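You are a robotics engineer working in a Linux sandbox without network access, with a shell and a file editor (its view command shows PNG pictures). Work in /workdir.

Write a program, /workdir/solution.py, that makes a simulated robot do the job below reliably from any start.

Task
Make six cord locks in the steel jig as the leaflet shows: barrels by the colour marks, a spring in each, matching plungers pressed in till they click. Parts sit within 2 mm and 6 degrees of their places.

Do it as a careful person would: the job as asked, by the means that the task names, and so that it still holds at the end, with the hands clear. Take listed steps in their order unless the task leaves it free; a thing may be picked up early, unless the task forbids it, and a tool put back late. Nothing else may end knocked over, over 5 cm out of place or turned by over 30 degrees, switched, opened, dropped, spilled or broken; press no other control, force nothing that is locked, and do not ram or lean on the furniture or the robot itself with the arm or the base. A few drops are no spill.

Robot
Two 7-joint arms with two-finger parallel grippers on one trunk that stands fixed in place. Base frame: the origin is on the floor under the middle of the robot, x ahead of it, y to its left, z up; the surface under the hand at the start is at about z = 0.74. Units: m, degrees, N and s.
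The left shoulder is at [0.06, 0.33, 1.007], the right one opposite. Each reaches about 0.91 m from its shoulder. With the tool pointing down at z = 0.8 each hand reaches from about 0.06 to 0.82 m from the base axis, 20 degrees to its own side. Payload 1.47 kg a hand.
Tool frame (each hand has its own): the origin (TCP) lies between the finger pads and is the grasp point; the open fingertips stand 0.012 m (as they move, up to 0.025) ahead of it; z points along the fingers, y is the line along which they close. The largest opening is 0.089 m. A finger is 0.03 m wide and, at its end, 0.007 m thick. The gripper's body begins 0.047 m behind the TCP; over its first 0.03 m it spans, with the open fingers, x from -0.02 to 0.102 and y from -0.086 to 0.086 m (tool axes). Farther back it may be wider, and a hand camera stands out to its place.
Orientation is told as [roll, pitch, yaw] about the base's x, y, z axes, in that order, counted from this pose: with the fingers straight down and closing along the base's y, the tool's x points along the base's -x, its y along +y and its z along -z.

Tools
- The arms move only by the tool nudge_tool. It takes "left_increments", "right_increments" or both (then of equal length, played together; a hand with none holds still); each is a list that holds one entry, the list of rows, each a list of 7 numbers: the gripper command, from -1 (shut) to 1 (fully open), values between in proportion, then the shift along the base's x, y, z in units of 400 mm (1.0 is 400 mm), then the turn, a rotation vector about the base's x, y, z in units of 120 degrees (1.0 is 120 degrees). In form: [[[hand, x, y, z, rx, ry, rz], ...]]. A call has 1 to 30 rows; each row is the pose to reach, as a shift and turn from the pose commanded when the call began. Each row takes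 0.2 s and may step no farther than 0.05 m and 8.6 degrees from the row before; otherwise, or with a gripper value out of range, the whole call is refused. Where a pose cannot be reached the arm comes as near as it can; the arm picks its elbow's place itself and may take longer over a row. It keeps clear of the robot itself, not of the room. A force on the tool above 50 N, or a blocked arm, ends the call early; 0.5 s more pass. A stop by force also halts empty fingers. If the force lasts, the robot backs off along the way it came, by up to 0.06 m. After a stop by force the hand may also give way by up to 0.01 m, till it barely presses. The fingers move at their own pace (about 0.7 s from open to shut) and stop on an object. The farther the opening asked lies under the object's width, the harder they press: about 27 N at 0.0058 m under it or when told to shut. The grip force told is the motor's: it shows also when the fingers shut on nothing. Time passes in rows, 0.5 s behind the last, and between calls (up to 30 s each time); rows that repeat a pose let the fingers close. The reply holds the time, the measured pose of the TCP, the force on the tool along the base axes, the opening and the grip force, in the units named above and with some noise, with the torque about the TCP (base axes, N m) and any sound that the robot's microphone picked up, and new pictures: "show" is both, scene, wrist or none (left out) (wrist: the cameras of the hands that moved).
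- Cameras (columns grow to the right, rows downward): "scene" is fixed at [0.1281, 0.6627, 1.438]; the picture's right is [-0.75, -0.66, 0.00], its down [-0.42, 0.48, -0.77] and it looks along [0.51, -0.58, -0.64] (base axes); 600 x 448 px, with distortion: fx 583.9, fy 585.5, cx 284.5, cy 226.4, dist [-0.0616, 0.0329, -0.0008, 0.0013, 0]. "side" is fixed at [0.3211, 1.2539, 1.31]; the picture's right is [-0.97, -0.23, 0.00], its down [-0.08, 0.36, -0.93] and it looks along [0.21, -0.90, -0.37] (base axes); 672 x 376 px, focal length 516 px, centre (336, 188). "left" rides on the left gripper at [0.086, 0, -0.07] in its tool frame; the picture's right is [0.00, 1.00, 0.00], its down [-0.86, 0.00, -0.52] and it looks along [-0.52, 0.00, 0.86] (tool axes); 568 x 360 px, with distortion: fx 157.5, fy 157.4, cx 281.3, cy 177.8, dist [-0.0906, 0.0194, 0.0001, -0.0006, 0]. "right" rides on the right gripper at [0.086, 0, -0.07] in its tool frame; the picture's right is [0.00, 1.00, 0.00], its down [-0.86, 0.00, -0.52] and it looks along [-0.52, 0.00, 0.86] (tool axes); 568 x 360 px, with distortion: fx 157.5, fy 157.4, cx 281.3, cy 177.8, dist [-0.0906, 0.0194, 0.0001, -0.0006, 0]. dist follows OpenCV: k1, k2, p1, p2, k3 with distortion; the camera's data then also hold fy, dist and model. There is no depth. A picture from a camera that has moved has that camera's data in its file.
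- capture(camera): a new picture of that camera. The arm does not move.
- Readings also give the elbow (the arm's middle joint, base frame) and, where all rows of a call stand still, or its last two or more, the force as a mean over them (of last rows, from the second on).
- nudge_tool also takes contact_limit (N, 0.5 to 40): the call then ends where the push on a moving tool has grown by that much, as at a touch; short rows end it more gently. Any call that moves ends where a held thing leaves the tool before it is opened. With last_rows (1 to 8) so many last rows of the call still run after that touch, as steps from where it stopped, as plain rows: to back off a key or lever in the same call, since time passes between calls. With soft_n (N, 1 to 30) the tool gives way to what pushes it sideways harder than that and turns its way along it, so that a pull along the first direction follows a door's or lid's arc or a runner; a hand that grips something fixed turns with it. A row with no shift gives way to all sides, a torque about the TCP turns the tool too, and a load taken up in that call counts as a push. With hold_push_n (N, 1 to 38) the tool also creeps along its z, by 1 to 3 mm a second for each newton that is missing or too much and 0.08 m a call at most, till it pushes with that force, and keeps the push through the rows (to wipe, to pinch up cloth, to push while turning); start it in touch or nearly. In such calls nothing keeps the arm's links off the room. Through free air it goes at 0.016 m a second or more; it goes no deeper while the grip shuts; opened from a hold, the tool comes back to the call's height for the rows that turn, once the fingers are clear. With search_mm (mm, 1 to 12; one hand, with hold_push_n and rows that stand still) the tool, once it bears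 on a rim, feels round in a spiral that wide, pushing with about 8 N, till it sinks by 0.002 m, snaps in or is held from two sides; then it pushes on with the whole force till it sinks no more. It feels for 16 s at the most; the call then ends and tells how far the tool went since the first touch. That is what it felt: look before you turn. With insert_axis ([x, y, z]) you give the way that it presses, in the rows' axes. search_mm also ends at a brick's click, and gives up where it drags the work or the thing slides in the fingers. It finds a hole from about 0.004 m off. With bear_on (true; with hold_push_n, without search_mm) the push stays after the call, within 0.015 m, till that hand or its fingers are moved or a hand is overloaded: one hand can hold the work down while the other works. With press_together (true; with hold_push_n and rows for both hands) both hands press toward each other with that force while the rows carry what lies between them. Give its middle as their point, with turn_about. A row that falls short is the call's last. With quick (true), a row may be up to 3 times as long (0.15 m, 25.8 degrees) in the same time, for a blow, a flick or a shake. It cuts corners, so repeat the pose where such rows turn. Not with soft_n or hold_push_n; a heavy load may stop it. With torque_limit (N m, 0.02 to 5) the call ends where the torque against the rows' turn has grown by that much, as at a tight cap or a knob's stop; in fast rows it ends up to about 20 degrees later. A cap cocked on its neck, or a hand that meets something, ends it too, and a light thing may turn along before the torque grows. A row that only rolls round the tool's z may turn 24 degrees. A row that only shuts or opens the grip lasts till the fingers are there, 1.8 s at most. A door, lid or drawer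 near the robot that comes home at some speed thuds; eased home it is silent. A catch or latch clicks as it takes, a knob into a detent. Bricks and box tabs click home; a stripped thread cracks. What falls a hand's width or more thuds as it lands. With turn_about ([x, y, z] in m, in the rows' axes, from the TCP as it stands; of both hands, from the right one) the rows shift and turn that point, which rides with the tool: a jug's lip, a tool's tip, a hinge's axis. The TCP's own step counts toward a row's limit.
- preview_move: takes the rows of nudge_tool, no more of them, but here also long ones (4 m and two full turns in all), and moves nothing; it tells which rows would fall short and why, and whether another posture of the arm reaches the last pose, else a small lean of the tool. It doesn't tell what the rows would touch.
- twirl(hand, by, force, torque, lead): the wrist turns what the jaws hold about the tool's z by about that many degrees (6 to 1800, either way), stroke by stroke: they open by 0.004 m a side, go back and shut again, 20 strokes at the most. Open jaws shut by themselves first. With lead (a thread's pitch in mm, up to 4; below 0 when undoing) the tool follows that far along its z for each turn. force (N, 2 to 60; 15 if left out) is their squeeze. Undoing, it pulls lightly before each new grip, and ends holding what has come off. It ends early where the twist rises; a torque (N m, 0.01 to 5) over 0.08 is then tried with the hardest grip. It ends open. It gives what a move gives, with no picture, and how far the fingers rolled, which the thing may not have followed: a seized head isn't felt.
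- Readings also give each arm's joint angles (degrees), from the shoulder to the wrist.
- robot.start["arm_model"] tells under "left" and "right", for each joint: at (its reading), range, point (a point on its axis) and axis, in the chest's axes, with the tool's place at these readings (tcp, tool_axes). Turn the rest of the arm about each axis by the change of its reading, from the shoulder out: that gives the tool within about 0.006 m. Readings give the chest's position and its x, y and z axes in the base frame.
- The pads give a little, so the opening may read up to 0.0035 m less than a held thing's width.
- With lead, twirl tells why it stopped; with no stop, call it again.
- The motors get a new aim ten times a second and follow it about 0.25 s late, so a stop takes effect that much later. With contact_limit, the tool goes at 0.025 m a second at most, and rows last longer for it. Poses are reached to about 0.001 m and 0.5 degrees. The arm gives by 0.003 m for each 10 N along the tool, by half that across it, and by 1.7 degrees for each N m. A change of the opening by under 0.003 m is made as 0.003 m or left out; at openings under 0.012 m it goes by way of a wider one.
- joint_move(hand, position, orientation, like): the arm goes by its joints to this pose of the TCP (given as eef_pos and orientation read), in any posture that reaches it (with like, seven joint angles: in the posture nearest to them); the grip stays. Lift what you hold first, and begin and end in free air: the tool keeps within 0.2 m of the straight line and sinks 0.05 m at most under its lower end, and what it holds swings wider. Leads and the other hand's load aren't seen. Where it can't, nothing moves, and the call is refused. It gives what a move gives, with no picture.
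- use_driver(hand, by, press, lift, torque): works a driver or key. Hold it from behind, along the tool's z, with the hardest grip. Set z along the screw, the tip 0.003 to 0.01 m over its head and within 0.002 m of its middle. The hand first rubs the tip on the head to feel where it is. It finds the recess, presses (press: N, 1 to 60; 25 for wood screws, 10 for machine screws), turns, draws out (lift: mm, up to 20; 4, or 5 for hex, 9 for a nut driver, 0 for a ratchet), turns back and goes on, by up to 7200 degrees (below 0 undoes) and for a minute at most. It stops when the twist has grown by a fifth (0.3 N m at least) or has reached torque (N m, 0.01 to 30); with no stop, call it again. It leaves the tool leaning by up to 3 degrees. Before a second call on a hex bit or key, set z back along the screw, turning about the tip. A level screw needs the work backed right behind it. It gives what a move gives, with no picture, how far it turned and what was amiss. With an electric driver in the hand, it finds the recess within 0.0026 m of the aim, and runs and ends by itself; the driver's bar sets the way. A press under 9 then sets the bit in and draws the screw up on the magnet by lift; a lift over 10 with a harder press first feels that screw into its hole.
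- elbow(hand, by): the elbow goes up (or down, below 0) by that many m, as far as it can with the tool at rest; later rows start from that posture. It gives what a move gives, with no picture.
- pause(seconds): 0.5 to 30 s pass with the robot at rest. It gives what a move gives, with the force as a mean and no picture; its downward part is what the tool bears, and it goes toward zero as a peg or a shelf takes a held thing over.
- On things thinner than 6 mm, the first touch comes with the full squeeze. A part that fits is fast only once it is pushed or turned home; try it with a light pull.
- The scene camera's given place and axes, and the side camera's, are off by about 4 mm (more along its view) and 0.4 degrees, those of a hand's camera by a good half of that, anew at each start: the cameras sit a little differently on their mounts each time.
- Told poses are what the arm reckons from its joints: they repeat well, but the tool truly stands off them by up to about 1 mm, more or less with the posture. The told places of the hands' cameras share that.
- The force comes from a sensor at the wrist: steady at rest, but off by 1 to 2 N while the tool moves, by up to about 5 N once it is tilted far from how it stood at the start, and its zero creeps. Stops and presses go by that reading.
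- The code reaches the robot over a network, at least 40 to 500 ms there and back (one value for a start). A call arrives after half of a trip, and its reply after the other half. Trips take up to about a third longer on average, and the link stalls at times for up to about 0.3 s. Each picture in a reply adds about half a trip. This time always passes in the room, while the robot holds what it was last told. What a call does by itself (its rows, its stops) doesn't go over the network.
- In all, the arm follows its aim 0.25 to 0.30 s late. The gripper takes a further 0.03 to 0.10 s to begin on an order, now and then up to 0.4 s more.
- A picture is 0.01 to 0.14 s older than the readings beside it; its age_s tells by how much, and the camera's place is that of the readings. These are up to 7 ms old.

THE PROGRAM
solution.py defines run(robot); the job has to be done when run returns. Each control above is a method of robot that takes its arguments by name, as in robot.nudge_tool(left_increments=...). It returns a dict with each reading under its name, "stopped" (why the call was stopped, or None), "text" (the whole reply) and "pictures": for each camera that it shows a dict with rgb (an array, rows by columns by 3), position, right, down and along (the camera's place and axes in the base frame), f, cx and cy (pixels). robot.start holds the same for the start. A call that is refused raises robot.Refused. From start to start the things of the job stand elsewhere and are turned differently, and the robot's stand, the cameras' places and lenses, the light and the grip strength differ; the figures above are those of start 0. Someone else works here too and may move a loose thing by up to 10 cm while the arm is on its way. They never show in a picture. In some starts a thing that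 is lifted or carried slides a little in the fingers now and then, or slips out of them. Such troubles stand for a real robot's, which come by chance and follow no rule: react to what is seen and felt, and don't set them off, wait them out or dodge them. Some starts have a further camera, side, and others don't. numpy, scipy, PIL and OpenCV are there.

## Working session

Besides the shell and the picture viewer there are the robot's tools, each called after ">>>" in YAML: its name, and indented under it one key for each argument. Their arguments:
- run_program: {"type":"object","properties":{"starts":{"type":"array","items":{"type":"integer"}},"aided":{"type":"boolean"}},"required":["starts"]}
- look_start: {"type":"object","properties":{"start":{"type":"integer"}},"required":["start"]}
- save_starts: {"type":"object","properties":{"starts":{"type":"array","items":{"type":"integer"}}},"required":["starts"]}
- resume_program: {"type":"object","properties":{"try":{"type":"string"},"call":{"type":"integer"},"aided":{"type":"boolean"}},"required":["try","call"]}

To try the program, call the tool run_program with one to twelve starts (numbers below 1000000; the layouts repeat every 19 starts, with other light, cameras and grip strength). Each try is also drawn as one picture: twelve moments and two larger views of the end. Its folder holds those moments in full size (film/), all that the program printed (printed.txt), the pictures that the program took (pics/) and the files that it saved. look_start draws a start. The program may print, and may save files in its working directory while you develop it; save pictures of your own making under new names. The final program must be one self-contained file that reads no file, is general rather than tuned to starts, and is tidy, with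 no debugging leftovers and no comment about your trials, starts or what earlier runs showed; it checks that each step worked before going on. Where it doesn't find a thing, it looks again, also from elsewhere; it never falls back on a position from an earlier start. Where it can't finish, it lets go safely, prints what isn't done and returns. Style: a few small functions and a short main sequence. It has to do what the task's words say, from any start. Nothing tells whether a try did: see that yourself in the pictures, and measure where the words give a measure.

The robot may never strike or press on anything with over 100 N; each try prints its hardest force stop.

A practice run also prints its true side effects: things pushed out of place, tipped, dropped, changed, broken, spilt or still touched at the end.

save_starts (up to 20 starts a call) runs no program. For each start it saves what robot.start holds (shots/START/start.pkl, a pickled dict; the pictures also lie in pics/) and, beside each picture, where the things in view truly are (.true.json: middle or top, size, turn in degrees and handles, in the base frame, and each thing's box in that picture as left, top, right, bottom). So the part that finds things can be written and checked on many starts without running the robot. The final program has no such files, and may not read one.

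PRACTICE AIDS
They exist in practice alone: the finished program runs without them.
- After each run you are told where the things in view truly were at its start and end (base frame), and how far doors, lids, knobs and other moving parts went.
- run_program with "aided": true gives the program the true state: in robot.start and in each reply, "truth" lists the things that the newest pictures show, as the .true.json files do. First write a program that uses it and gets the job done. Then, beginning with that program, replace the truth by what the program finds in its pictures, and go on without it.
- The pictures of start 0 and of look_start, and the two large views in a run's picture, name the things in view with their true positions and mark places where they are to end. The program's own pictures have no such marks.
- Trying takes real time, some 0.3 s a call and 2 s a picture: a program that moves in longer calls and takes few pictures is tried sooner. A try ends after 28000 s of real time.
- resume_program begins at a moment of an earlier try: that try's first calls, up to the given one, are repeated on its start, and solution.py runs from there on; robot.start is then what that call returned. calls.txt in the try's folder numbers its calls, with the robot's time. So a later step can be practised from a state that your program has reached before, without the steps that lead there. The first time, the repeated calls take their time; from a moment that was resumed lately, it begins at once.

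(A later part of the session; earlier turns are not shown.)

```bash
cd /workdir && ls && cat build.sh && wc -l src/* && cat src/a_shapes.py src/b_view.py
```

```text
__pycache__
build.sh
geo.py
lg.sh
lib0.py
lib1.py
pics
runs
shots
solution.py
src
start0
tmp
v.py
#!/bin/bash
cd /workdir
if [ "$1" = final ]; then cat src/[a-y]_*.py > solution.py; else cat src/[a-z]_*.py > solution.py; fi
python3 -m py_compile solution.py && wc -l solution.py
  168 src/a_shapes.py
  196 src/b_view.py
  227 src/c_scene.py
  107 src/d_arm.py
  139 src/e_plan.py
  319 src/f_job.py
   64 src/z_debug.py
 1220 total
"""Make six flat cord locks in the steel jig: barrels, then springs, then plungers.

The hand cameras find everything by fitting outlines of known shapes. A part
that lies on its side, or that no single grip can bring to its place, is first
set down on a clear spot between the arms. Lengths are in m, angles in degrees.
"""
from copy import copy
from dataclasses import dataclass, replace
from functools import lru_cache, partial
from itertools import product

import cv2
import numpy as np
from scipy.ndimage import binary_fill_holes
from scipy.spatial.transform import Rotation

MM = 0.001
UP = np.array([0.0, 0.0, 1.0])
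TABLE = 0.74
BOARD_TOP, SLOT_FLOOR = TABLE + 14 * MM, TABLE + 7 * MM
JIG_TOP, POCKET_FLOOR = TABLE + 20 * MM, TABLE + 10 * MM
BARREL_TOP = POCKET_FLOOR + 30 * MM
OTHER, GREEN, RED, YELLOW, BLUE, DARK, PALE, WIRE = range(8)
COLOURS = {RED: "red", YELLOW: "yellow", BLUE: "blue"}


# ---------------------------------------------------------------- poses and shapes

def turn(axis, degrees):
    c, s = np.cos(np.radians(degrees)), np.sin(np.radians(degrees))
    return np.roll([[1, 0, 0], [0, c, -s], [0, s, c]], "xyz".index(axis), (0, 1))


def frame(axes=np.eye(3), origin=(0, 0, 0)):
    pose = np.eye(4)
    pose[:3, :3], pose[:3, 3] = axes, origin
    return pose


def apply(pose, points):
    return np.asarray(points) @ pose[:3, :3].T + pose[:3, 3]


def shifted(pose, shift):
    return frame(pose[:3, :3], pose[:3, 3] + shift)


def bearing(vector):
    return np.degrees(np.arctan2(vector[1], vector[0]))


def apart(a, b):
    """Distance between two points as seen from above."""
    return np.hypot(a[0] - b[0], a[1] - b[1])


def box(xs, ys, zs):
    return np.array(list(product(xs, ys, zs)), float) * MM


def lattice(xs, ys, zs, pitch):
    return box(*(np.linspace(low, high, int(abs(high - low) / pitch) + 2) for low, high in (xs, ys, zs)))


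def prism(length, width, heights, radius, centre=(0, 0)):
    """Corner points of an upright prism with rounded edges; sizes in mm."""
    arc = np.radians([0, 22.5, 45, 67.5, 90])
    corner = np.c_[length / 2 + radius * (np.cos(arc) - 1), width / 2 + radius * (np.sin(arc) - 1)]
    ring = np.vstack([corner * sign for sign in product((1, -1), repeat=2)]) + centre
    return np.vstack([np.c_[ring, np.full(len(ring), z)] for z in heights]) * MM


def cord_holes(half_width, height):
    disc = prism(6, 6, [0], 3)[:, [0, 2, 1]]
    return [(disc + (0, side * half_width * MM, height * MM), np.array([0, side, 0])) for side in (1, -1)]


@dataclass(eq=False)
class Kind:
    name: str
    solids: list     # convex pieces about the middle: x is the long way, z is up
    openings: list   # dark patches, each with its outward direction
    rests: list      # the ways it can lie on a level surface, upright first
    grip: float      # the height over its middle at which it is pinched
    depth: float     # how far below that the fingers may reach
    lean: float      # set down leaning by this much, it still rights itself
    seat: float      # the height of its middle when it is let go in the jig

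    @property
    def points(self):
        return np.vstack(self.solids)


BARREL = Kind("barrel", [prism(26, 18, (-15, 15), 5)], [(prism(19, 11, [15], 2), UP)] + cord_holes(9, 6),
              [np.eye(3), turn("x", 90), turn("y", 90), turn("x", 180)], 7 * MM, 9 * MM, 8, BARREL_TOP - 15 * MM)
SPRING = Kind("spring", [prism(10, 10, (-9, 9), 5)], [],
              [np.eye(3), turn("x", 90)], 4.5 * MM, 5 * MM, 10, BARREL_TOP + 2.5 * MM)
PLUNGER = Kind("plunger", [prism(26, 18, (5, 14), 5), prism(18, 10, (-14, 5), 2)], cord_holes(5, -8),
               [np.eye(3), turn("x", 79), turn("y", 79), turn("x", 180)], 9.5 * MM, 9 * MM, 0, BARREL_TOP + 6 * MM)
STAGES = [BARREL, SPRING, PLUNGER]
JIG = prism(276, 62, (-20, 0), 4)
POCKETS = np.array([(44 * i - 110, 6, 0) for i in range(6)]) * MM
MARKS = [prism(23, 11.5, [0], 3, (44 * i - 110, -19)) for i in range(6)]
BOARD_SIZE = (146 * MM, 200 * MM)
CAMERA = np.array([86, 0, -70]) * MM
BODY = np.vstack([lattice((15, 104), (-28, 28), (-90, -47), 15), lattice((-42, 42), (-42, 42), (-200, -77), 22)])


@dataclass(eq=False)
class Part:
    kind: Kind
    colour: int
    pose: np.ndarray
    surface: float = TABLE   # the level below which it can't be seen
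    quality: float = 1.0     # how well it matches the pictures, from 0 to 1
    examined: bool = False   # whether it was seen from close by

    @property
    def place(self):
        return self.pose[:3, 3]

    @property
    def upright(self):
        return (abs(self.pose[2, 2]) if self.kind is SPRING else self.pose[2, 2]) > 0.96

    @property
    def model(self):
        return [(solid, self.colour) for solid in self.kind.solids]

    @property
    def solids(self):
        return [np.maximum(apply(self.pose, solid), (-9, -9, self.surface)) for solid in self.kind.solids]


def resting(kind, axes, place, floor):
    """The pose of a part that is turned so and touches a level floor."""
    return frame(axes, (place[0], place[1], floor - (kind.points @ axes[2]).min()))


def reach_of_tips(width):
    """How far the fingertips stand ahead of the TCP: they swing on 55 mm links."""
    return (np.sqrt(55 ** 2 - (width / MM / 2 - 8.9) ** 2) - 30.5) * MM


@lru_cache(64)
def fingers(width):
    """Boxes round the fingers and their links, in the tool's frame."""
    gap, tip = width / MM / 2, reach_of_tips(width) / MM
    pieces = []
    for side in (1, -1):
        pieces += [lattice((-15, 15), (side * gap, side * (gap + 7)), (tip - 17, tip), 4),
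                   lattice((-15, 15), (side * gap, side * (gap + 11)), (tip - 40, tip - 17), 7),
                   np.vstack([lattice((-19, 19), (side * gap, side * (gap + 28)), (tip - 60, tip - 42), 12),
                              lattice((-19, 19), (side * 10, side * (gap + 46)), (tip - 78, -60), 12)])]
    return pieces


def tool_pose(aim):
    """An aim is x, y, z, the heading of the camera's side, and the fingers' tilt toward that heading."""
    return frame(turn("z", aim[3]) @ turn("y", -aim[4]) @ np.diag([1, -1, -1]), aim[:3])


def raised(aim, height):
    return aim + (0, 0, height, 0, 0)


def wrapped(angle, period=360):
    return (angle + period / 2) % period - period / 2


# ---------------------------------------------------------------- pictures

def chroma(rgb):
    """Red and blue against green, as logarithms that don't change with brightness."""
    level = np.log(rgb + 4)
    return level[..., 0] - level[..., 1], level[..., 2] - level[..., 1]


def balanced(rgb):
    """Take out cast and exposure: roughly by the white gripper, then by the green table."""
    rgb = rgb.astype(np.float32)
    rough = rgb[:200] / np.median(rgb[320:350, 250:310], (0, 1)) * 150
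    red, blue = chroma(rough)
    table = rgb[:200][(abs(red + 0.15) < 0.08) & (abs(blue + 0.04) < 0.12) & (rgb[:200, :, 1] > 50)]
    seen = np.median(table, 0) if len(table) > 2000 else np.median(rgb[320:350, 250:310], (0, 1)) * (0.86, 1, 0.96)
    return (rgb * np.array([139, 160, 139]) / seen).astype(np.float32)


def labelled(rgb, hand):
    """Each pixel's colour class."""
    red, blue = chroma(cv2.GaussianBlur(rgb, (0, 0), 0.6))
    hue, strength = np.degrees(np.arctan2(blue + 0.05, red)), np.hypot(red, blue + 0.05)
    red, blue = chroma(cv2.GaussianBlur(rgb, (0, 0), 1.0))
    green, level = -(red + blue) / 2, cv2.GaussianBlur(rgb[..., 1], (0, 0), 0.6)
    label = np.select([(strength > 0.35) & (abs(hue + 5) < 25),
                       (strength > 0.45) & (abs(hue + 86) < 10),
                       (strength > 0.30) & (abs(hue - 133) < 25),
                       (green > 0.085) & (green < 0.26) & (abs(red - blue) < 0.17) & (level > 45),
                       (strength < 0.3) & (level < 95), strength < 0.2],
                      [RED, YELLOW, BLUE, GREEN, DARK, PALE], OTHER).astype(np.uint8)
    for colour in COLOURS:
        label[binary_fill_holes(label == colour) & np.isin(label, (OTHER, DARK))] = colour
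    label[wiry(rgb, np.where(strength > 0.28, 0, green)) & ~grown(strength > 0.28, 2) & ~hand] = WIRE
    return label


def wiry(rgb, green):
    """Small patches that are greyer and darker than the table, or lighter than the black board, round them."""
    def peaks(kind, radius):
        return cv2.GaussianBlur(cv2.morphologyEx(level, kind, disc(radius)), (0, 0), 1.1)

    level, green = np.log(cv2.GaussianBlur(rgb.mean(2), (0, 0), 0.6) + 4), green.clip(0, 0.16)
    table = cv2.morphologyEx(green, cv2.MORPH_CLOSE, disc(10))
    greyer = cv2.GaussianBlur(table - green, (0, 0), 0.8) / 0.028 + peaks(cv2.MORPH_BLACKHAT, 5) / 0.35 > 1
    lighter = (peaks(cv2.MORPH_TOPHAT, 3) > 0.08) & (cv2.morphologyEx(level, cv2.MORPH_OPEN, disc(8)) < np.log(110))
    return binary_fill_holes(cv2.morphologyEx(np.uint8(np.where(table > 0.1, greyer, lighter)), cv2.MORPH_CLOSE, disc(1)))


def disc(radius):
    return cv2.getStructuringElement(cv2.MORPH_ELLIPSE, (2 * int(round(radius)) + 1,) * 2)


def grown(mask, radius):
    return cv2.dilate(mask.astype(np.uint8), disc(radius)) > 0


def fill(canvas, corners, value=1):
    hull = cv2.convexHull(np.int32(np.clip(corners, -4000, 4000) * 16))
    cv2.fillConvexPoly(canvas, hull, value, cv2.LINE_8, 4)
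    return canvas


def sample(image, pixels, how=cv2.INTER_LINEAR):
    flat = np.float32(pixels).reshape(-1, pixels.shape[-2], 2)
    values = cv2.remap(image, flat[..., 0], flat[..., 1], how)
    return values.reshape(pixels.shape[:-1] + image.shape[2:])


class View:
    """A hand camera's picture, with each pixel's colour class and the camera's pose."""

    def __init__(self, picture, tool, width, mount):
        axes = np.column_stack([picture["right"], picture["down"], picture["along"]])
        self.shot, self.pose = (picture, tool, width), frame(axes, picture["position"]) @ mount
        self.focal = np.array([picture["f"], picture.get("fy", picture["f"])])
        self.centre = np.array([picture["cx"], picture["cy"]])
        self.dist = np.asarray(picture.get("dist", np.zeros(5)), float)
        self.rgb = balanced(picture["rgb"])
        hand = grown(self.covered([apply(tool, piece) for piece in fingers(width)]), 1.6)
        hand[285:] = True
        self.label, self.open = labelled(self.rgb, hand), np.uint8(~hand)

    @property
    def eye(self):
        return self.pose[:3, 3]

    def project(self, points):
        x, y, z = np.moveaxis((points - self.eye) @ self.pose[:3, :3], -1, 0)
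        x, y = x / np.maximum(z, 0.005), y / np.maximum(z, 0.005)
        k1, k2, p1, p2, k3 = self.dist
        r2 = np.minimum(x * x + y * y, 9)
        radial = 1 + r2 * (k1 + r2 * (k2 + r2 * k3))
        return np.stack([x * radial + 2 * p1 * x * y + p2 * (r2 + 2 * x * x),
                         y * radial + 2 * p2 * x * y + p1 * (r2 + 2 * y * y)], -1) * self.focal + self.centre

    def ground(self, pixel, height):
        """The point at this height that the pixel shows."""
        plain = cv2.undistortPoints(np.float64([[(pixel - self.centre) / self.focal]]), np.eye(3), self.dist)
        ray = self.pose[:3, :3] @ np.append(plain[0, 0], 1)
        return self.eye + ray * (height - self.eye[2]) / min(ray[2], -0.01)

    def covered(self, solids):
        mask = np.zeros(self.rgb.shape[:2], np.uint8)
        for solid in solids:
            fill(mask, self.project(solid))
        return mask > 0

    def read(self, points):
        """The colour class at each point, and whether the picture shows the point."""
        pixels = self.project(points)
        return sample(self.label, pixels, cv2.INTER_NEAREST), sample(self.open, pixels, cv2.INTER_NEAREST) > 0

    def colours(self, points):
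        return sample(self.rgb, self.project(points))

    def slant(self, point):
        """How far from straight down the camera looks at the point."""
        return np.degrees(np.arctan2(apart(point, self.eye), self.eye[2] - point[2]))

    def scale(self, point):
        return self.focal[0] / ((point - self.eye) @ self.pose[:3, 2])


# ---------------------------------------------------------------- fitting outlines

def rim(view, solid, pose):
    """Points along a convex piece's outline, and the outward direction at each in the picture."""
    pixels = view.project(apply(pose, solid))
    order = cv2.convexHull(np.float32(pixels), returnPoints=False).ravel()
    order = np.append(order, order[0])
    sides = np.diff(pixels[order], axis=0)
    lengths = np.hypot(*sides.T) + 1e-9
    ends = np.append(0, np.cumsum(lengths))
    steps = np.linspace(0, ends[-1], int(np.clip(ends[-1] / 1.5, 8, 300)), endpoint=False)
    points = np.column_stack([np.interp(steps, ends, solid[order, k]) for k in range(3)])
    along = (sides / lengths[:, None])[np.searchsorted(ends, steps, "right") - 1]
    return points, along[:, ::-1] * (1, -1)


def edges(view, model, pose, reach):
    """Outline points, their directions and where the picture has each edge, within reach pixels."""
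    found, steps = [], np.linspace(-reach, reach, 13)
    for solid, colour in model:
        points, normals = rim(view, solid, pose)
        pixels = view.project(apply(pose, points))
        probes = pixels[:, None] + normals[:, None] * steps[:, None]
        colours, labels = sample(view.rgb, probes), sample(view.label, probes, cv2.INTER_NEAREST)
        inside, outside = colours[:, :2].mean(1), colours[:, -2:].mean(1)
        contrast = ((inside - outside) ** 2).sum(1) + 1e-6
        share = ((colours - outside[:, None]) * (inside - outside)[:, None]).sum(2) / contrast[:, None]
        offset = (share.clip(0, 1).mean(1) - 0.5) * 13 * (steps[1] - steps[0])
        good = (labels[:, 0] == colour) & (labels[:, -1] != colour) & (contrast > 20 ** 2)
        good &= sample(view.open, probes, cv2.INTER_NEAREST).all(1)
        found.append(np.c_[points, normals, (pixels * normals).sum(1) + offset][good])
    return np.vstack(found)


def moved(pose, change):
    return frame(Rotation.from_rotvec(change[3:], degrees=True).as_matrix() @ pose[:3, :3], pose[:3, 3] + change[:3] * MM)


def refine(views, model, pose, give, reaches=(4, 3, 2.5, 2.5)):
    """Move a model till its outline meets the edges in the views; also count the edge points that agree.

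    give says how freely it may shift (mm) and turn about x, y and z.
    """
    change, misses = np.zeros(6), np.zeros(0)
    for reach in reaches:
        seen = [(view, edges(view, model, moved(pose, change), reach)) for view in views]

        def misfit(trial):
            now = moved(pose, trial)
            return np.concatenate([(view.project(apply(now, e[:, :3])) * e[:, 3:5]).sum(1) - e[:, 5] for view, e in seen])

        start, first = change, misfit(change)
        slope = np.column_stack([(misfit(start + 0.01 * unit) - first) / 0.01 for unit in np.eye(6)])
        misses, prior = first, np.diag(1 / np.square(give))
        for _ in range(4):
            weighted = slope.T / (1 + (5 * misses / reach) ** 2)
            change = start - np.linalg.solve(weighted @ slope + prior, weighted @ first + prior @ start)
            misses = first + slope @ (change - start)
    return moved(pose, change), int((abs(misses) < 0.7).sum())


def mount_error(views):
    """How the camera sits on the hand against its supposed place, from the outlines of the fingertips."""
    _, tool, width = views[0].shot
    hand, tip, gap = np.linalg.inv(views[0].pose) @ tool, reach_of_tips(width) / MM - 1, width / MM / 2
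    model = [(apply(hand, box((-15, 15), (side * gap, side * (gap + 7.3)), (tip - 16, tip))), DARK) for side in (1, -1)]
    plain = [copy(view) for view in views]
    for view in plain:
        view.pose, view.open = np.eye(4), np.ones_like(view.open)
        view.label = np.uint8(np.where(view.rgb.max(2) < 95, DARK, OTHER))
    return np.linalg.inv(refine(plain, model, np.eye(4), (2.5, 2.5, 2.5, 0.25, 0.25, 0.25), (8, 5, 3, 2.5, 2.5))[0])
```

```bash
cd /workdir && cat src/c_scene.py
```

```text
# ---------------------------------------------------------------- the table as seen from above

CELL, CORNER, CELLS = 2 * MM, np.array([0.1, -0.66]), (480, 740)
CELL_GRID = np.stack(np.indices(CELLS)[::-1], -1)


def cell_of(points):
    """Map pixels (column, row) of points; rows run along x."""
    return ((np.asarray(points)[..., :2] - CORNER) / CELL)[..., ::-1]


def point_of(cells, height):
    places = np.asarray(cells)[..., ::-1] * CELL + CORNER
    return np.concatenate([places, np.full(places.shape[:-1] + (1,), height)], -1)


def lookup(chart, points):
    cells = np.rint(cell_of(points)).astype(int)
    return chart[cells[..., 1].clip(0, CELLS[0] - 1), cells[..., 0].clip(0, CELLS[1] - 1)]


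def footprint(solid):
    return fill(np.zeros(CELLS, np.uint8), cell_of(solid)) > 0


def fused(views, height, hidden=()):
    """For each cell at this height, the share of the views that show each colour class there."""
    points = point_of(CELL_GRID, height).astype(np.float32)
    votes = np.zeros(CELLS + (8,), np.float32)
    for view in views:
        steep = (view.eye[2] - height) / np.linalg.norm(points - view.eye, axis=2)
        near = np.nonzero(steep > 0.5)
        pixels = np.rint(view.project(points[near])).astype(int)
        shown = np.pad(view.open & ~grown(view.covered(hidden), 3), 1)
        columns, rows = (pixels + 1).clip(0, np.array(shown.shape[::-1]) - 1).T
        votes[near + (np.pad(view.label, 1)[rows, columns],)] += shown[rows, columns] * steep[near] ** 4
    return votes / (votes.sum(2, keepdims=True) + 1e-6)


def patches(mask, smallest, largest, height):
    """The middles of the patches whose area, in square mm, lies between the two."""
    _, _, stats, middles = cv2.connectedComponentsWithStats(np.uint8(mask))
    areas = stats[1:, cv2.CC_STAT_AREA] * (CELL / MM) ** 2
    return point_of(middles[1:][(areas >= smallest) & (areas <= largest)], height)


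def find_jig(views):
    """The jig's pose and the colours of its marks: six coloured patches in a row on a pale bar."""
    share = fused(views, JIG_TOP)
    colours = share[..., list(COLOURS)]
    marks = np.array([mark.mean(0) for mark in MARKS])
    steel = box(range(-132, 133, 44), (-19, 6, 24), [0])
    beside = np.vstack([box(range(-110, 111, 44), (-45, 45), [0]), box((-152, 152), (-20, 20), [0])])
    tests = [(colours.max(2), marks, 1), (share[..., PALE] + share[..., WIRE], steel, 1), (share[..., PALE], beside, -1)]
    seeds = patches(colours.max(2) > 0.5, 100, 600, JIG_TOP)
    best, pose = 1.2, None
    for yaw in np.arange(0, 360, 1.5) if len(seeds) else ():
        axes = turn("z", yaw)
        origins = (seeds[:, None] - marks @ axes.T).reshape(-1, 1, 3)
        scores = sum(sign * lookup(chart, origins + spots @ axes.T).mean(1) for chart, spots, sign in tests)
        if scores.max() > best:
            best, pose = scores.max(), frame(axes, origins[scores.argmax(), 0])
    if pose is None:
        return None
    return Jig(pose, [list(COLOURS)[lookup(colours, apply(pose, mark * 0.5 + mark.mean(0) * 0.5)).sum(0).argmax()]
                      for mark in MARKS]).seen_in(views, (6, 4, 3, 2.5))


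@dataclass(eq=False)
class Jig:
    pose: np.ndarray
    colours: list

    def seen_in(self, views, reaches=(4, 3, 2.5, 2.5)):
        """The jig as these views show it, or None if its marks aren't where they were."""
        pose, agreed = refine(views, list(zip(MARKS, self.colours)), self.pose, (8, 8, 1.5, 0.2, 0.2, 4), reaches)
        level = frame(turn("z", bearing(pose[:, 0])), (*pose[:2, 3], JIG_TOP))
        return Jig(level, self.colours) if agreed > 40 else None

    def pocket(self, index):
        return apply(self.pose, POCKETS[index])


def find_board(views):
    """The black board as a list of one solid, or of none."""
    dark = binary_fill_holes(fused(views, BOARD_TOP)[..., DARK] > 0.5)
    outlines = cv2.findContours(opened(dark, disc(4)), cv2.RETR_EXTERNAL, cv2.CHAIN_APPROX_SIMPLE)[0]
    for outline in outlines:
        rectangle = cv2.minAreaRect(outline)
        if np.allclose(np.sort(rectangle[1]) * CELL, BOARD_SIZE, rtol=0.15):
            return [np.vstack([point_of(cv2.boxPoints(rectangle), height) for height in (TABLE, BOARD_TOP)])]
    return []


def opened(mask, shape):
    return cv2.morphologyEx(cv2.morphologyEx(np.uint8(mask), cv2.MORPH_CLOSE, disc(1)), cv2.MORPH_OPEN, shape)


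def clutter(views, known):
    """Heights of whatever else stands on the table: low things, and leaflets that lean back."""
    share = fused(views, TABLE + 5 * MM, known)
    taken = opened((share.sum(2) > 0.5) & (share[..., GREEN] < 0.2), disc(2))
    pale = taken & (share[..., PALE] + share[..., WIRE] > 0.4) & (point_of(CELL_GRID, 0)[..., 0] > 0.71)
    ramp = np.cumsum(np.maximum.accumulate(opened(pale, np.ones((5, 25)))), 0) * CELL * 1.9
    return np.float32(TABLE + np.where(ramp > 0, np.minimum(ramp + 3 * MM, 0.3), taken * 34 * MM))


# ---------------------------------------------------------------- telling parts

PATCH = 45


class Patch:
    """What a view shows round a point, flattened onto the level of that point at 1 mm a pixel."""

    def __init__(self, view, point, colour):
        self.eye, self.point = view.eye, point
        steps = np.arange(-PATCH, PATCH + 1) * MM
        points = point + np.stack([*np.meshgrid(steps, steps), np.zeros((len(steps),) * 2)], -1)
        pixels = view.project(points)
        self.shown = sample(view.open, pixels, cv2.INTER_NEAREST).astype(np.float32)
        self.colour = sample(np.float32(view.label == colour), pixels) * self.shown
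        rivals = sample(np.float32(np.isin(view.label, [c for c in COLOURS if c != colour])), pixels)
        self.evidence = 2 * self.colour - self.shown * (1 - 0.7 * rivals)
        self.level = np.log(sample(view.rgb.max(2), pixels) + 10)

    def drawn(self, solids):
        canvas = np.zeros(self.shown.shape, np.uint8)
        for solid in solids:
            flat = self.eye + (solid - self.eye) * ((self.point[2] - self.eye[2]) / (solid[:, 2:] - self.eye[2]))
            flat = (flat - self.point)[:, :2] / MM + PATCH
            fill(canvas, flat - 0.4 * np.sign(flat - flat.mean(0)))
        return canvas

    def overlap(self, part):
        """Areas that the part's outline and its colour have in common and cover together; the share that is shown."""
        drawn = self.drawn(part.solids)
        together = np.maximum(self.colour, drawn * self.shown) * grown(drawn, 5)
        return (self.colour * drawn).sum(), together.sum(), (self.shown * drawn).sum() / (drawn.sum() + 1)

    def darkness(self, part):
        """How much darker than the rest of it the part is where it should have openings."""
        holes = [apply(part.pose, hole) for hole, outward in part.kind.openings
                 if (self.eye - part.place) @ (part.pose[:3, :3] @ outward) > 0.03]
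        weights = self.drawn(part.solids) * self.colour + 1e-9
        return ((np.average(self.level, weights=weights) - self.level) * self.drawn(holes) * self.shown).sum()


def guesses(colour, point, floors):
    """Every way in which a part of this colour can rest at the point."""
    for kind, floor in product([SPRING] if colour == WIRE else [BARREL, PLUNGER], floors):
        surface = {SLOT_FLOOR: BOARD_TOP, POCKET_FLOOR: JIG_TOP}.get(floor, floor)
        if surface > floor and (kind is BARREL) != (floor == POCKET_FLOOR):
            continue
        for rest in kind.rests[:1] if surface > floor else kind.rests:
            standing = abs(rest[2, 2]) > 0.9
            period = (15 if standing else 180) if kind is SPRING else (180 if standing else 360)
            for yaw in range(0, period, 15):
                yield Part(kind, colour, resting(kind, turn("z", yaw) @ rest, point, floor), surface)


def identify(views, colour, point, floors, search=10):
    """The part that best explains the colour near a point; None if no view shows the point."""
    views = sorted((view for view in views if view.slant(point) < 58 and view.read(point[None])[1]),
                   key=lambda view: view.slant(point))[:3]
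    flats = [Patch(view, np.append(point[:2], TABLE + 15 * MM), colour) for view in views]
    scored = []
    for part in guesses(colour, point, floors) if flats else ():
        fit = sum(cv2.matchTemplate(flat.evidence, np.float32(flat.drawn(part.solids)[search:-search, search:-search]),
                                    cv2.TM_CCORR) for flat in flats)
        _, score, _, shift = cv2.minMaxLoc(fit)
        scored.append((score, replace(part, pose=shifted(part.pose, np.append(np.subtract(shift, search), 0) * MM))))
    if not scored:
        return None
    scored.sort(key=lambda entry: -entry[0])
    part = max(scored[:20], key=lambda entry: entry[0] + sum(flat.darkness(entry[1]) for flat in flats))[1]
    if colour != WIRE:
        part.pose = refine(views, part.model, part.pose, (3, 3, 0.3, 0.1, 0.1, 8), (3, 2.5, 2.5))[0]
    common, together, shown = np.transpose([flat.overlap(part) for flat in flats])
    return replace(part, quality=common.sum() / (together.sum() + 1) * min(shown.max() + 0.1, 1))


def convincing(part):
    return part is not None and part.quality > (0.5 if part.kind is SPRING else 0.75)


def find_parts(views, colours, floors_at, hidden, barred):
    """The loose parts of these colours that the views show outside the barred cells, the surest first."""
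    shares = [(height, fused(views, height, hidden)) for height in (TABLE + 16 * MM, TABLE + 6 * MM, TABLE + 28 * MM)]
    found, parts = [], []
    for colour, (height, share) in product(colours, shares):
        least, most, level = (20, 500, 0.5) if colour == WIRE else (100, 2500, 0.6)
        for point in patches(share[..., colour] > level, least, most, height):
            if not lookup(barred, point) and all(apart(part.place, point) > 5 * MM for part in found):
                found += filter(convincing, [identify(views, colour, point, floors_at(point))])
    for part in sorted(found, key=lambda part: -part.quality):
        if all(apart(part.place, other.place) > (11 if part.kind is SPRING else 17) * MM for other in parts):
            parts.append(part)
    return parts


def contents(view, pose, colour):
    """What a view from above shows in the pocket with this pose: 0 nothing, 1 barrel, 2 with spring, 3 with plunger."""
    wall, bore = prism(22, 14, [20], 3), box((-6, -3, 0, 3, 6), (-2, 0, 2), [20])
    if (view.read(apply(pose, wall))[0] == colour).mean() < 0.7:
        return 0
    inner, outer = (view.colours(apply(pose, points)).mean() for points in (bore, wall))
    if (view.read(apply(pose, bore))[0] == colour).all() and inner > 0.85 * outer:
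        return 3
    return 2 if glint(view, pose) > 23 else 1


def glint(view, pose):
    """How much brighter than most of a barrel's bore the brightest wire in it is."""
    grey = view.colours(apply(pose, lattice((-7, 7), (-3, 3), (13, 13), 0.5))).min(-1)
    return np.percentile(grey, 97) - np.median(grey)


def shows_ring(view, pose):
    """Whether the spring in a barrel shows as a ring, as it does when it stands in its seat."""
    angles = np.radians(range(0, 360, 15))
    circle = np.c_[np.cos(angles), np.sin(angles), 0 * angles] * MM
    middles = lattice((-2.5, 2.5), (-2, 2), (10, 10), 0.5)[::2, None]
    inside, ring, outside = (view.colours(apply(pose, middles + radius * circle)).min(-1) for radius in (2, 4.3, 6.6))
    return (ring.mean(-1) - np.maximum(inside.mean(-1), outside.mean(-1))).max() / glint(view, pose)
```

```bash
cd /workdir && cat src/d_arm.py src/e_plan.py
```

```text
# ---------------------------------------------------------------- the arms

OPEN, CRUISE = 0.0888, 0.856
POSTURE = [0, 10, 0, 110, 0, 80, 0]


class Trouble(Exception):
    """A step did not go as planned."""


class Arm:
    def __init__(self, robot, side):
        self.robot, self.side, self.sign = robot, side, 1 if side == "left" else -1
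        self.shoulder = np.array([0.06, 0.33 * self.sign, 1.007])
        self.home = np.array([0.38, 0.47 * self.sign, 0.96, 0, 0])
        self.opening, self.mount, self.load, self.clicked = OPEN, np.eye(4), None, False
        self.straighten()

    def straighten(self):
        """Go home by the joints, into the posture that leaves them the most room."""
        self.reply = self.robot.joint_move(hand=self.side, position=self.home[:3].tolist(), orientation=[0, 0, 180],
                                           like=POSTURE)
        self.aim = self.home.copy()

    @property
    def contorted(self):
        return (abs(np.array(self.reply[self.side + "_joint angles"])[[0, 2, 4]]) > (75, 75, 115)).any()

    @property
    def tool(self):
        turned = Rotation.from_euler("xyz", self.reply[self.side + "_orientation"], degrees=True).as_matrix()
        return frame(turned @ np.diag([-1, 1, -1]), self.reply[self.side + "_eef_pos"])

    @property
    def width(self):
        return self.reply[self.side + "_width"]

    @property
    def held(self):
        """The part in the fingers, where it now is."""
        return replace(self.load, pose=self.tool @ self.load.pose)

    def unwound(self, aim):
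        """The same aim, with its heading counted from the arm's outward direction."""
        outward = bearing(aim[:3] - self.shoulder)
        return np.array([*aim[:3], outward + wrapped(aim[3] - outward), aim[4]])

    def strain(self, aim):
        """How awkward an aim is for the arm; infinite if it is beyond it."""
        along = tool_pose(aim)[:3, 2]
        wrist = aim[:3] - 0.2468 * along - self.shoulder
        stretch = np.hypot(wrist @ along, np.linalg.norm(np.cross(wrist, along)) - 0.076)
        twist, across = abs(wrapped(aim[3] - bearing(aim[:3] - self.shoulder))), -self.sign * aim[1]
        if not 0.2 < stretch < 0.636 or twist > 135 or across > 0.25 or not -31 <= aim[4] <= 61:
            return np.inf
        return abs(aim[4]) / 20 + (twist / 100) ** 2 + max(stretch - 0.6, 0) / 0.025 + max(across, 0) / 0.1

    def send(self, shifts, turns, **options):
        grip = np.full((len(shifts), 1), self.opening / OPEN * 2 - 1)
        rows = np.hstack([grip, shifts / 0.4, turns / 120]).tolist()
        self.reply = self.robot.nudge_tool(**{self.side + "_increments": [rows]}, **options)
        place, self.clicked = self.tool[:3, 3], self.clicked or "snap" in self.reply["text"]
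        self.aim = np.append(place + (self.aim[:3] + shifts[-1] - place).clip(-0.0006, 0.0006), self.aim[3:])

    def go(self, *aims):
        """Move through these aims in straight lines."""
        steps = [self.aim]
        for aim in aims:
            way = aim - steps[-1]
            count = np.ceil(max(np.linalg.norm(way[:3]) / 0.04, abs(way[3:]).sum() / 7, 1e-3))
            steps += list(np.linspace(steps[-1], aim, int(count) + 1)[1:])
        for batch in np.array_split(steps[1:] + steps[-1:], len(steps) // 22 + 1):
            turns = Rotation.from_matrix([tool_pose(aim)[:3, :3] @ self.tool[:3, :3].T for aim in batch])
            self.send(batch[:, :3] - self.aim[:3], turns.as_rotvec(degrees=True))
            axis = self.tool[:3, 0]
            self.aim[3:] = batch[-1, 3] + wrapped(bearing(axis) - batch[-1, 3]), np.degrees(np.arcsin(axis[2]))
            if self.reply["stopped"]:
                raise Trouble("the move was stopped: " + self.reply["stopped"])
        if np.linalg.norm(self.aim[:3] - aims[-1][:3]) > 0.004:
            raise Trouble("the hand fell short of its aim")

    def rise(self, height):
        """Go straight up by so much, as the hand stands."""
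        shifts = np.linspace(0, height, int(height / 0.02) + 2)[1:, None] * UP
        self.send(shifts, 0 * shifts)

    def lower(self, height, force, pace):
        """Go straight down to this height, or till the hand meets this force; how far above it the hand ends."""
        depth = self.aim[2] - height
        shifts = np.linspace(0, -depth, int(np.clip(depth / pace + 2, 2, 30)))[1:, None] * UP
        self.send(shifts, 0 * shifts, contact_limit=force)
        return self.aim[2] - height

    def feel(self, height):
        """Feel round for the hole under the held part and push it in; how far above this height the hand ends."""
        self.send(np.zeros((3, 3)), np.zeros((3, 3)), hold_push_n=9, search_mm=5, insert_axis=[0, 0, -1])
        return self.aim[2] - height

    def grip(self, opening):
        self.opening = opening
        self.send(np.zeros((3, 3)), np.zeros((3, 3)))

    def look(self):
        picture = self.robot.capture(camera=self.side)["pictures"][self.side]
        return View(picture, self.tool, self.width, self.mount)


# ---------------------------------------------------------------- choosing grips

PLAY = 9 * MM
TILTS = range(-10, 61, 10)


class Relief:
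    """The heights of the things on the table, to keep a hand off them."""

    def __init__(self, heights, solids):
        for solid in solids:
            heights = np.where(footprint(solid), np.maximum(heights, np.float32(solid[:, 2].max())), heights)
        self.tight, self.roomy = cv2.dilate(heights, disc(1)), cv2.dilate(heights, disc(3))

    def crowding(self, aim, opening):
        """Nothing where the hand has room, something where it has little, infinite where it would touch."""
        points = apply(tool_pose(aim), np.vstack(fingers(round(opening, 3)) + [BODY]))
        if (lookup(self.tight, points) > points[:, 2]).any():
            return np.inf
        return 2.0 * (lookup(self.roomy, points) > points[:, 2]).any()


def headings(part):
    """The headings at which level jaws lie flat against the part."""
    if part.kind is SPRING and part.upright:
        return list(range(0, 360, 15))
    return [bearing(axis) + side for axis in part.pose[:3, :3].T if abs(axis[2]) < 0.3 for side in (90, -90)]


def faced(part, heading):
    """A spring has no top: count as its top the upper end, or the one that points away from this heading."""
    if part.kind is SPRING and part.pose[:3, 2] @ (turn("z", heading)[:, 0] - 2 * UP) > 0:
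        return replace(part, pose=part.pose @ frame(turn("x", 180)))
    return part


def pinch(part, heading, tilt, edgewise=False):
    """The aim at which the pads hold the part, if need be with their very edge, and its width between them."""
    points, axes = apply(part.pose, part.kind.points), tool_pose((0, 0, 0, heading, tilt))[:3, :3]
    across, spot = points @ axes[:, 1], apply(faced(part, heading).pose, UP * part.kind.grip)
    spot += axes[:, 1] * ((across.max() + across.min()) / 2 - spot @ axes[:, 1])
    depth, (sine, _, cosine) = min(spot[2] - points[:, 2].min() - 1.5 * MM, part.kind.depth), abs(axes[2])
    inset = 1.5 * MM if edgewise else depth / (sine + cosine)
    on_pad = (np.sign(tilt) * (inset - 15 * MM), 0, reach_of_tips(np.ptp(across)) - (depth - inset * sine) / cosine)
    return aim_for(on_pad, spot, heading, tilt), np.ptp(across)


def aim_for(riding, point, heading, tilt):
    """The aim that brings a point that rides with the tool to this point."""
    return np.array([*(point - tool_pose((0, 0, 0, heading, tilt))[:3, :3] @ riding), heading, tilt])


def in_hand(part, aim):
    return replace(part, pose=np.linalg.inv(tool_pose(aim)) @ faced(part, aim[3]).pose, surface=-np.inf)


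@dataclass(eq=False)
class Way:
    """A way to stand over something of this width with a hand."""
    cost: float
    arm: Arm
    aim: np.ndarray
    width: float
    edgewise: bool = False

    def resembles(self, arm, aim):
        return (arm is self.arm and apart(aim, self.aim) < 0.03
                and abs(wrapped(aim[3] - self.aim[3])) < 40 and abs(aim[4] - self.aim[4]) < 15)


def cheapest(ways):
    return min((way for way in ways if way and way.cost < np.inf), key=lambda way: way.cost, default=None)


class Planner:
    """Weighs the ways to take one part and to put it somewhere; a way like one that has failed costs more."""

    def __init__(self, relief, failures):
        self.relief, self.failures = relief, failures

    def way(self, arm, aim, width, extra=0):
        cost = arm.strain(aim) + extra + 3 * sum(way.resembles(arm, aim) for way in self.failures)
        if cost < np.inf:
            cost += self.relief.crowding(aim, width + PLAY)
        return Way(cost, arm, arm.unwound(aim), width)

    def grip(self, arms, part, put):
        """The way to take the part that costs least, together with the way that put finds to put it down."""
        ways, best = [], None
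        for heading, tilt, edgewise in product(headings(part), TILTS, (False, True)):
            aim, width = pinch(part, heading, tilt, edgewise)
            ways += [replace(self.way(arm, aim, width, 6 * edgewise), edgewise=edgewise) for arm in arms]
        for way in sorted(ways, key=lambda way: way.cost):
            if way.cost >= (best.cost if best else np.inf):
                break
            then = put(way.arm, in_hand(part, way.aim), way.width, way.aim[4])
            best = cheapest([best, then and replace(way, cost=way.cost + then.cost)])
        return best

    def into(self, jig, pocket, arm, load, width, tilt):
        """The best way to bring an upright part to its place in the jig."""
        middle = np.append(jig.pocket(pocket)[:2], load.kind.seat)
        if load.kind is SPRING:
            turns = [(angle, abs(np.sin(np.radians(angle)))) for angle in range(0, 360, 30)]
        else:
            turns = [(angle + 90 * (width > 22 * MM), 0) for angle in (0, 180)]
        return cheapest(self.way(arm, aim_for(load.place, middle, bearing(jig.pose[:, 0]) + angle, tilt), width, extra)
                        for angle, extra in turns)

    def upon(self, arms, jig, pocket):
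        """The best way to stand on a plunger in the jig with the lowest edge of the shut fingertips."""
        top, ways = np.append(jig.pocket(pocket)[:2], PLUNGER.seat + 14 * MM), []
        for arm, angle, tilt in product(arms, range(0, 360, 90), range(0, 61, 10)):
            edge = (-15 * MM * np.sign(tilt), 0, reach_of_tips(0))
            aim = aim_for(edge, top, bearing(jig.pose[:, 0]) + angle, tilt)
            ways.append(self.way(arm, aim, 0, tilt / 20 + 0.7 * (apart(aim, arm.aim) > 0.15)))
        return cheapest(ways)

    def onto(self, spots, arm, load, width, tilt):
        """The best way to set a part down on one of these spots: upright, or else a step nearer to that."""
        up = tool_pose((0, 0, 0, 0, tilt))[:3, :3] @ load.pose[:3, 2]
        lean, slack = np.degrees(np.arctan2(up[0], up[2])), load.kind.lean
        if up[2] < -0.7:
            swings = [(80, 5), (-80, 5)]
        elif abs(up[1]) > 0.7:
            swings = [(0, 12)]
        else:
            swings = [(lean, 0), (lean - np.sign(lean) * slack, 1.5)] + [(0, 12)] * int(abs(lean) > 60)
        ways = []
        for (swing, extra), heading, spot in product(swings, range(0, 360, 45), spots):
            axes = tool_pose((0, 0, 0, heading, tilt + swing))[:3, :3]
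            pose = resting(load.kind, axes @ load.pose[:3, :3], spot, TABLE)
            aim = aim_for(load.place, pose[:3, 3], heading, tilt + swing)
            drop = max(TABLE + 1.5 * MM - aim[2] - (fingers(round(width, 3))[0] @ axes[2]).min(), 0)
            if drop < (5 * MM if extra < 5 else 15 * MM):
                ways.append(self.way(arm, raised(aim, drop), width, extra + drop / 0.003 + 2 * pose[0, 2]))
        return cheapest(ways)
```

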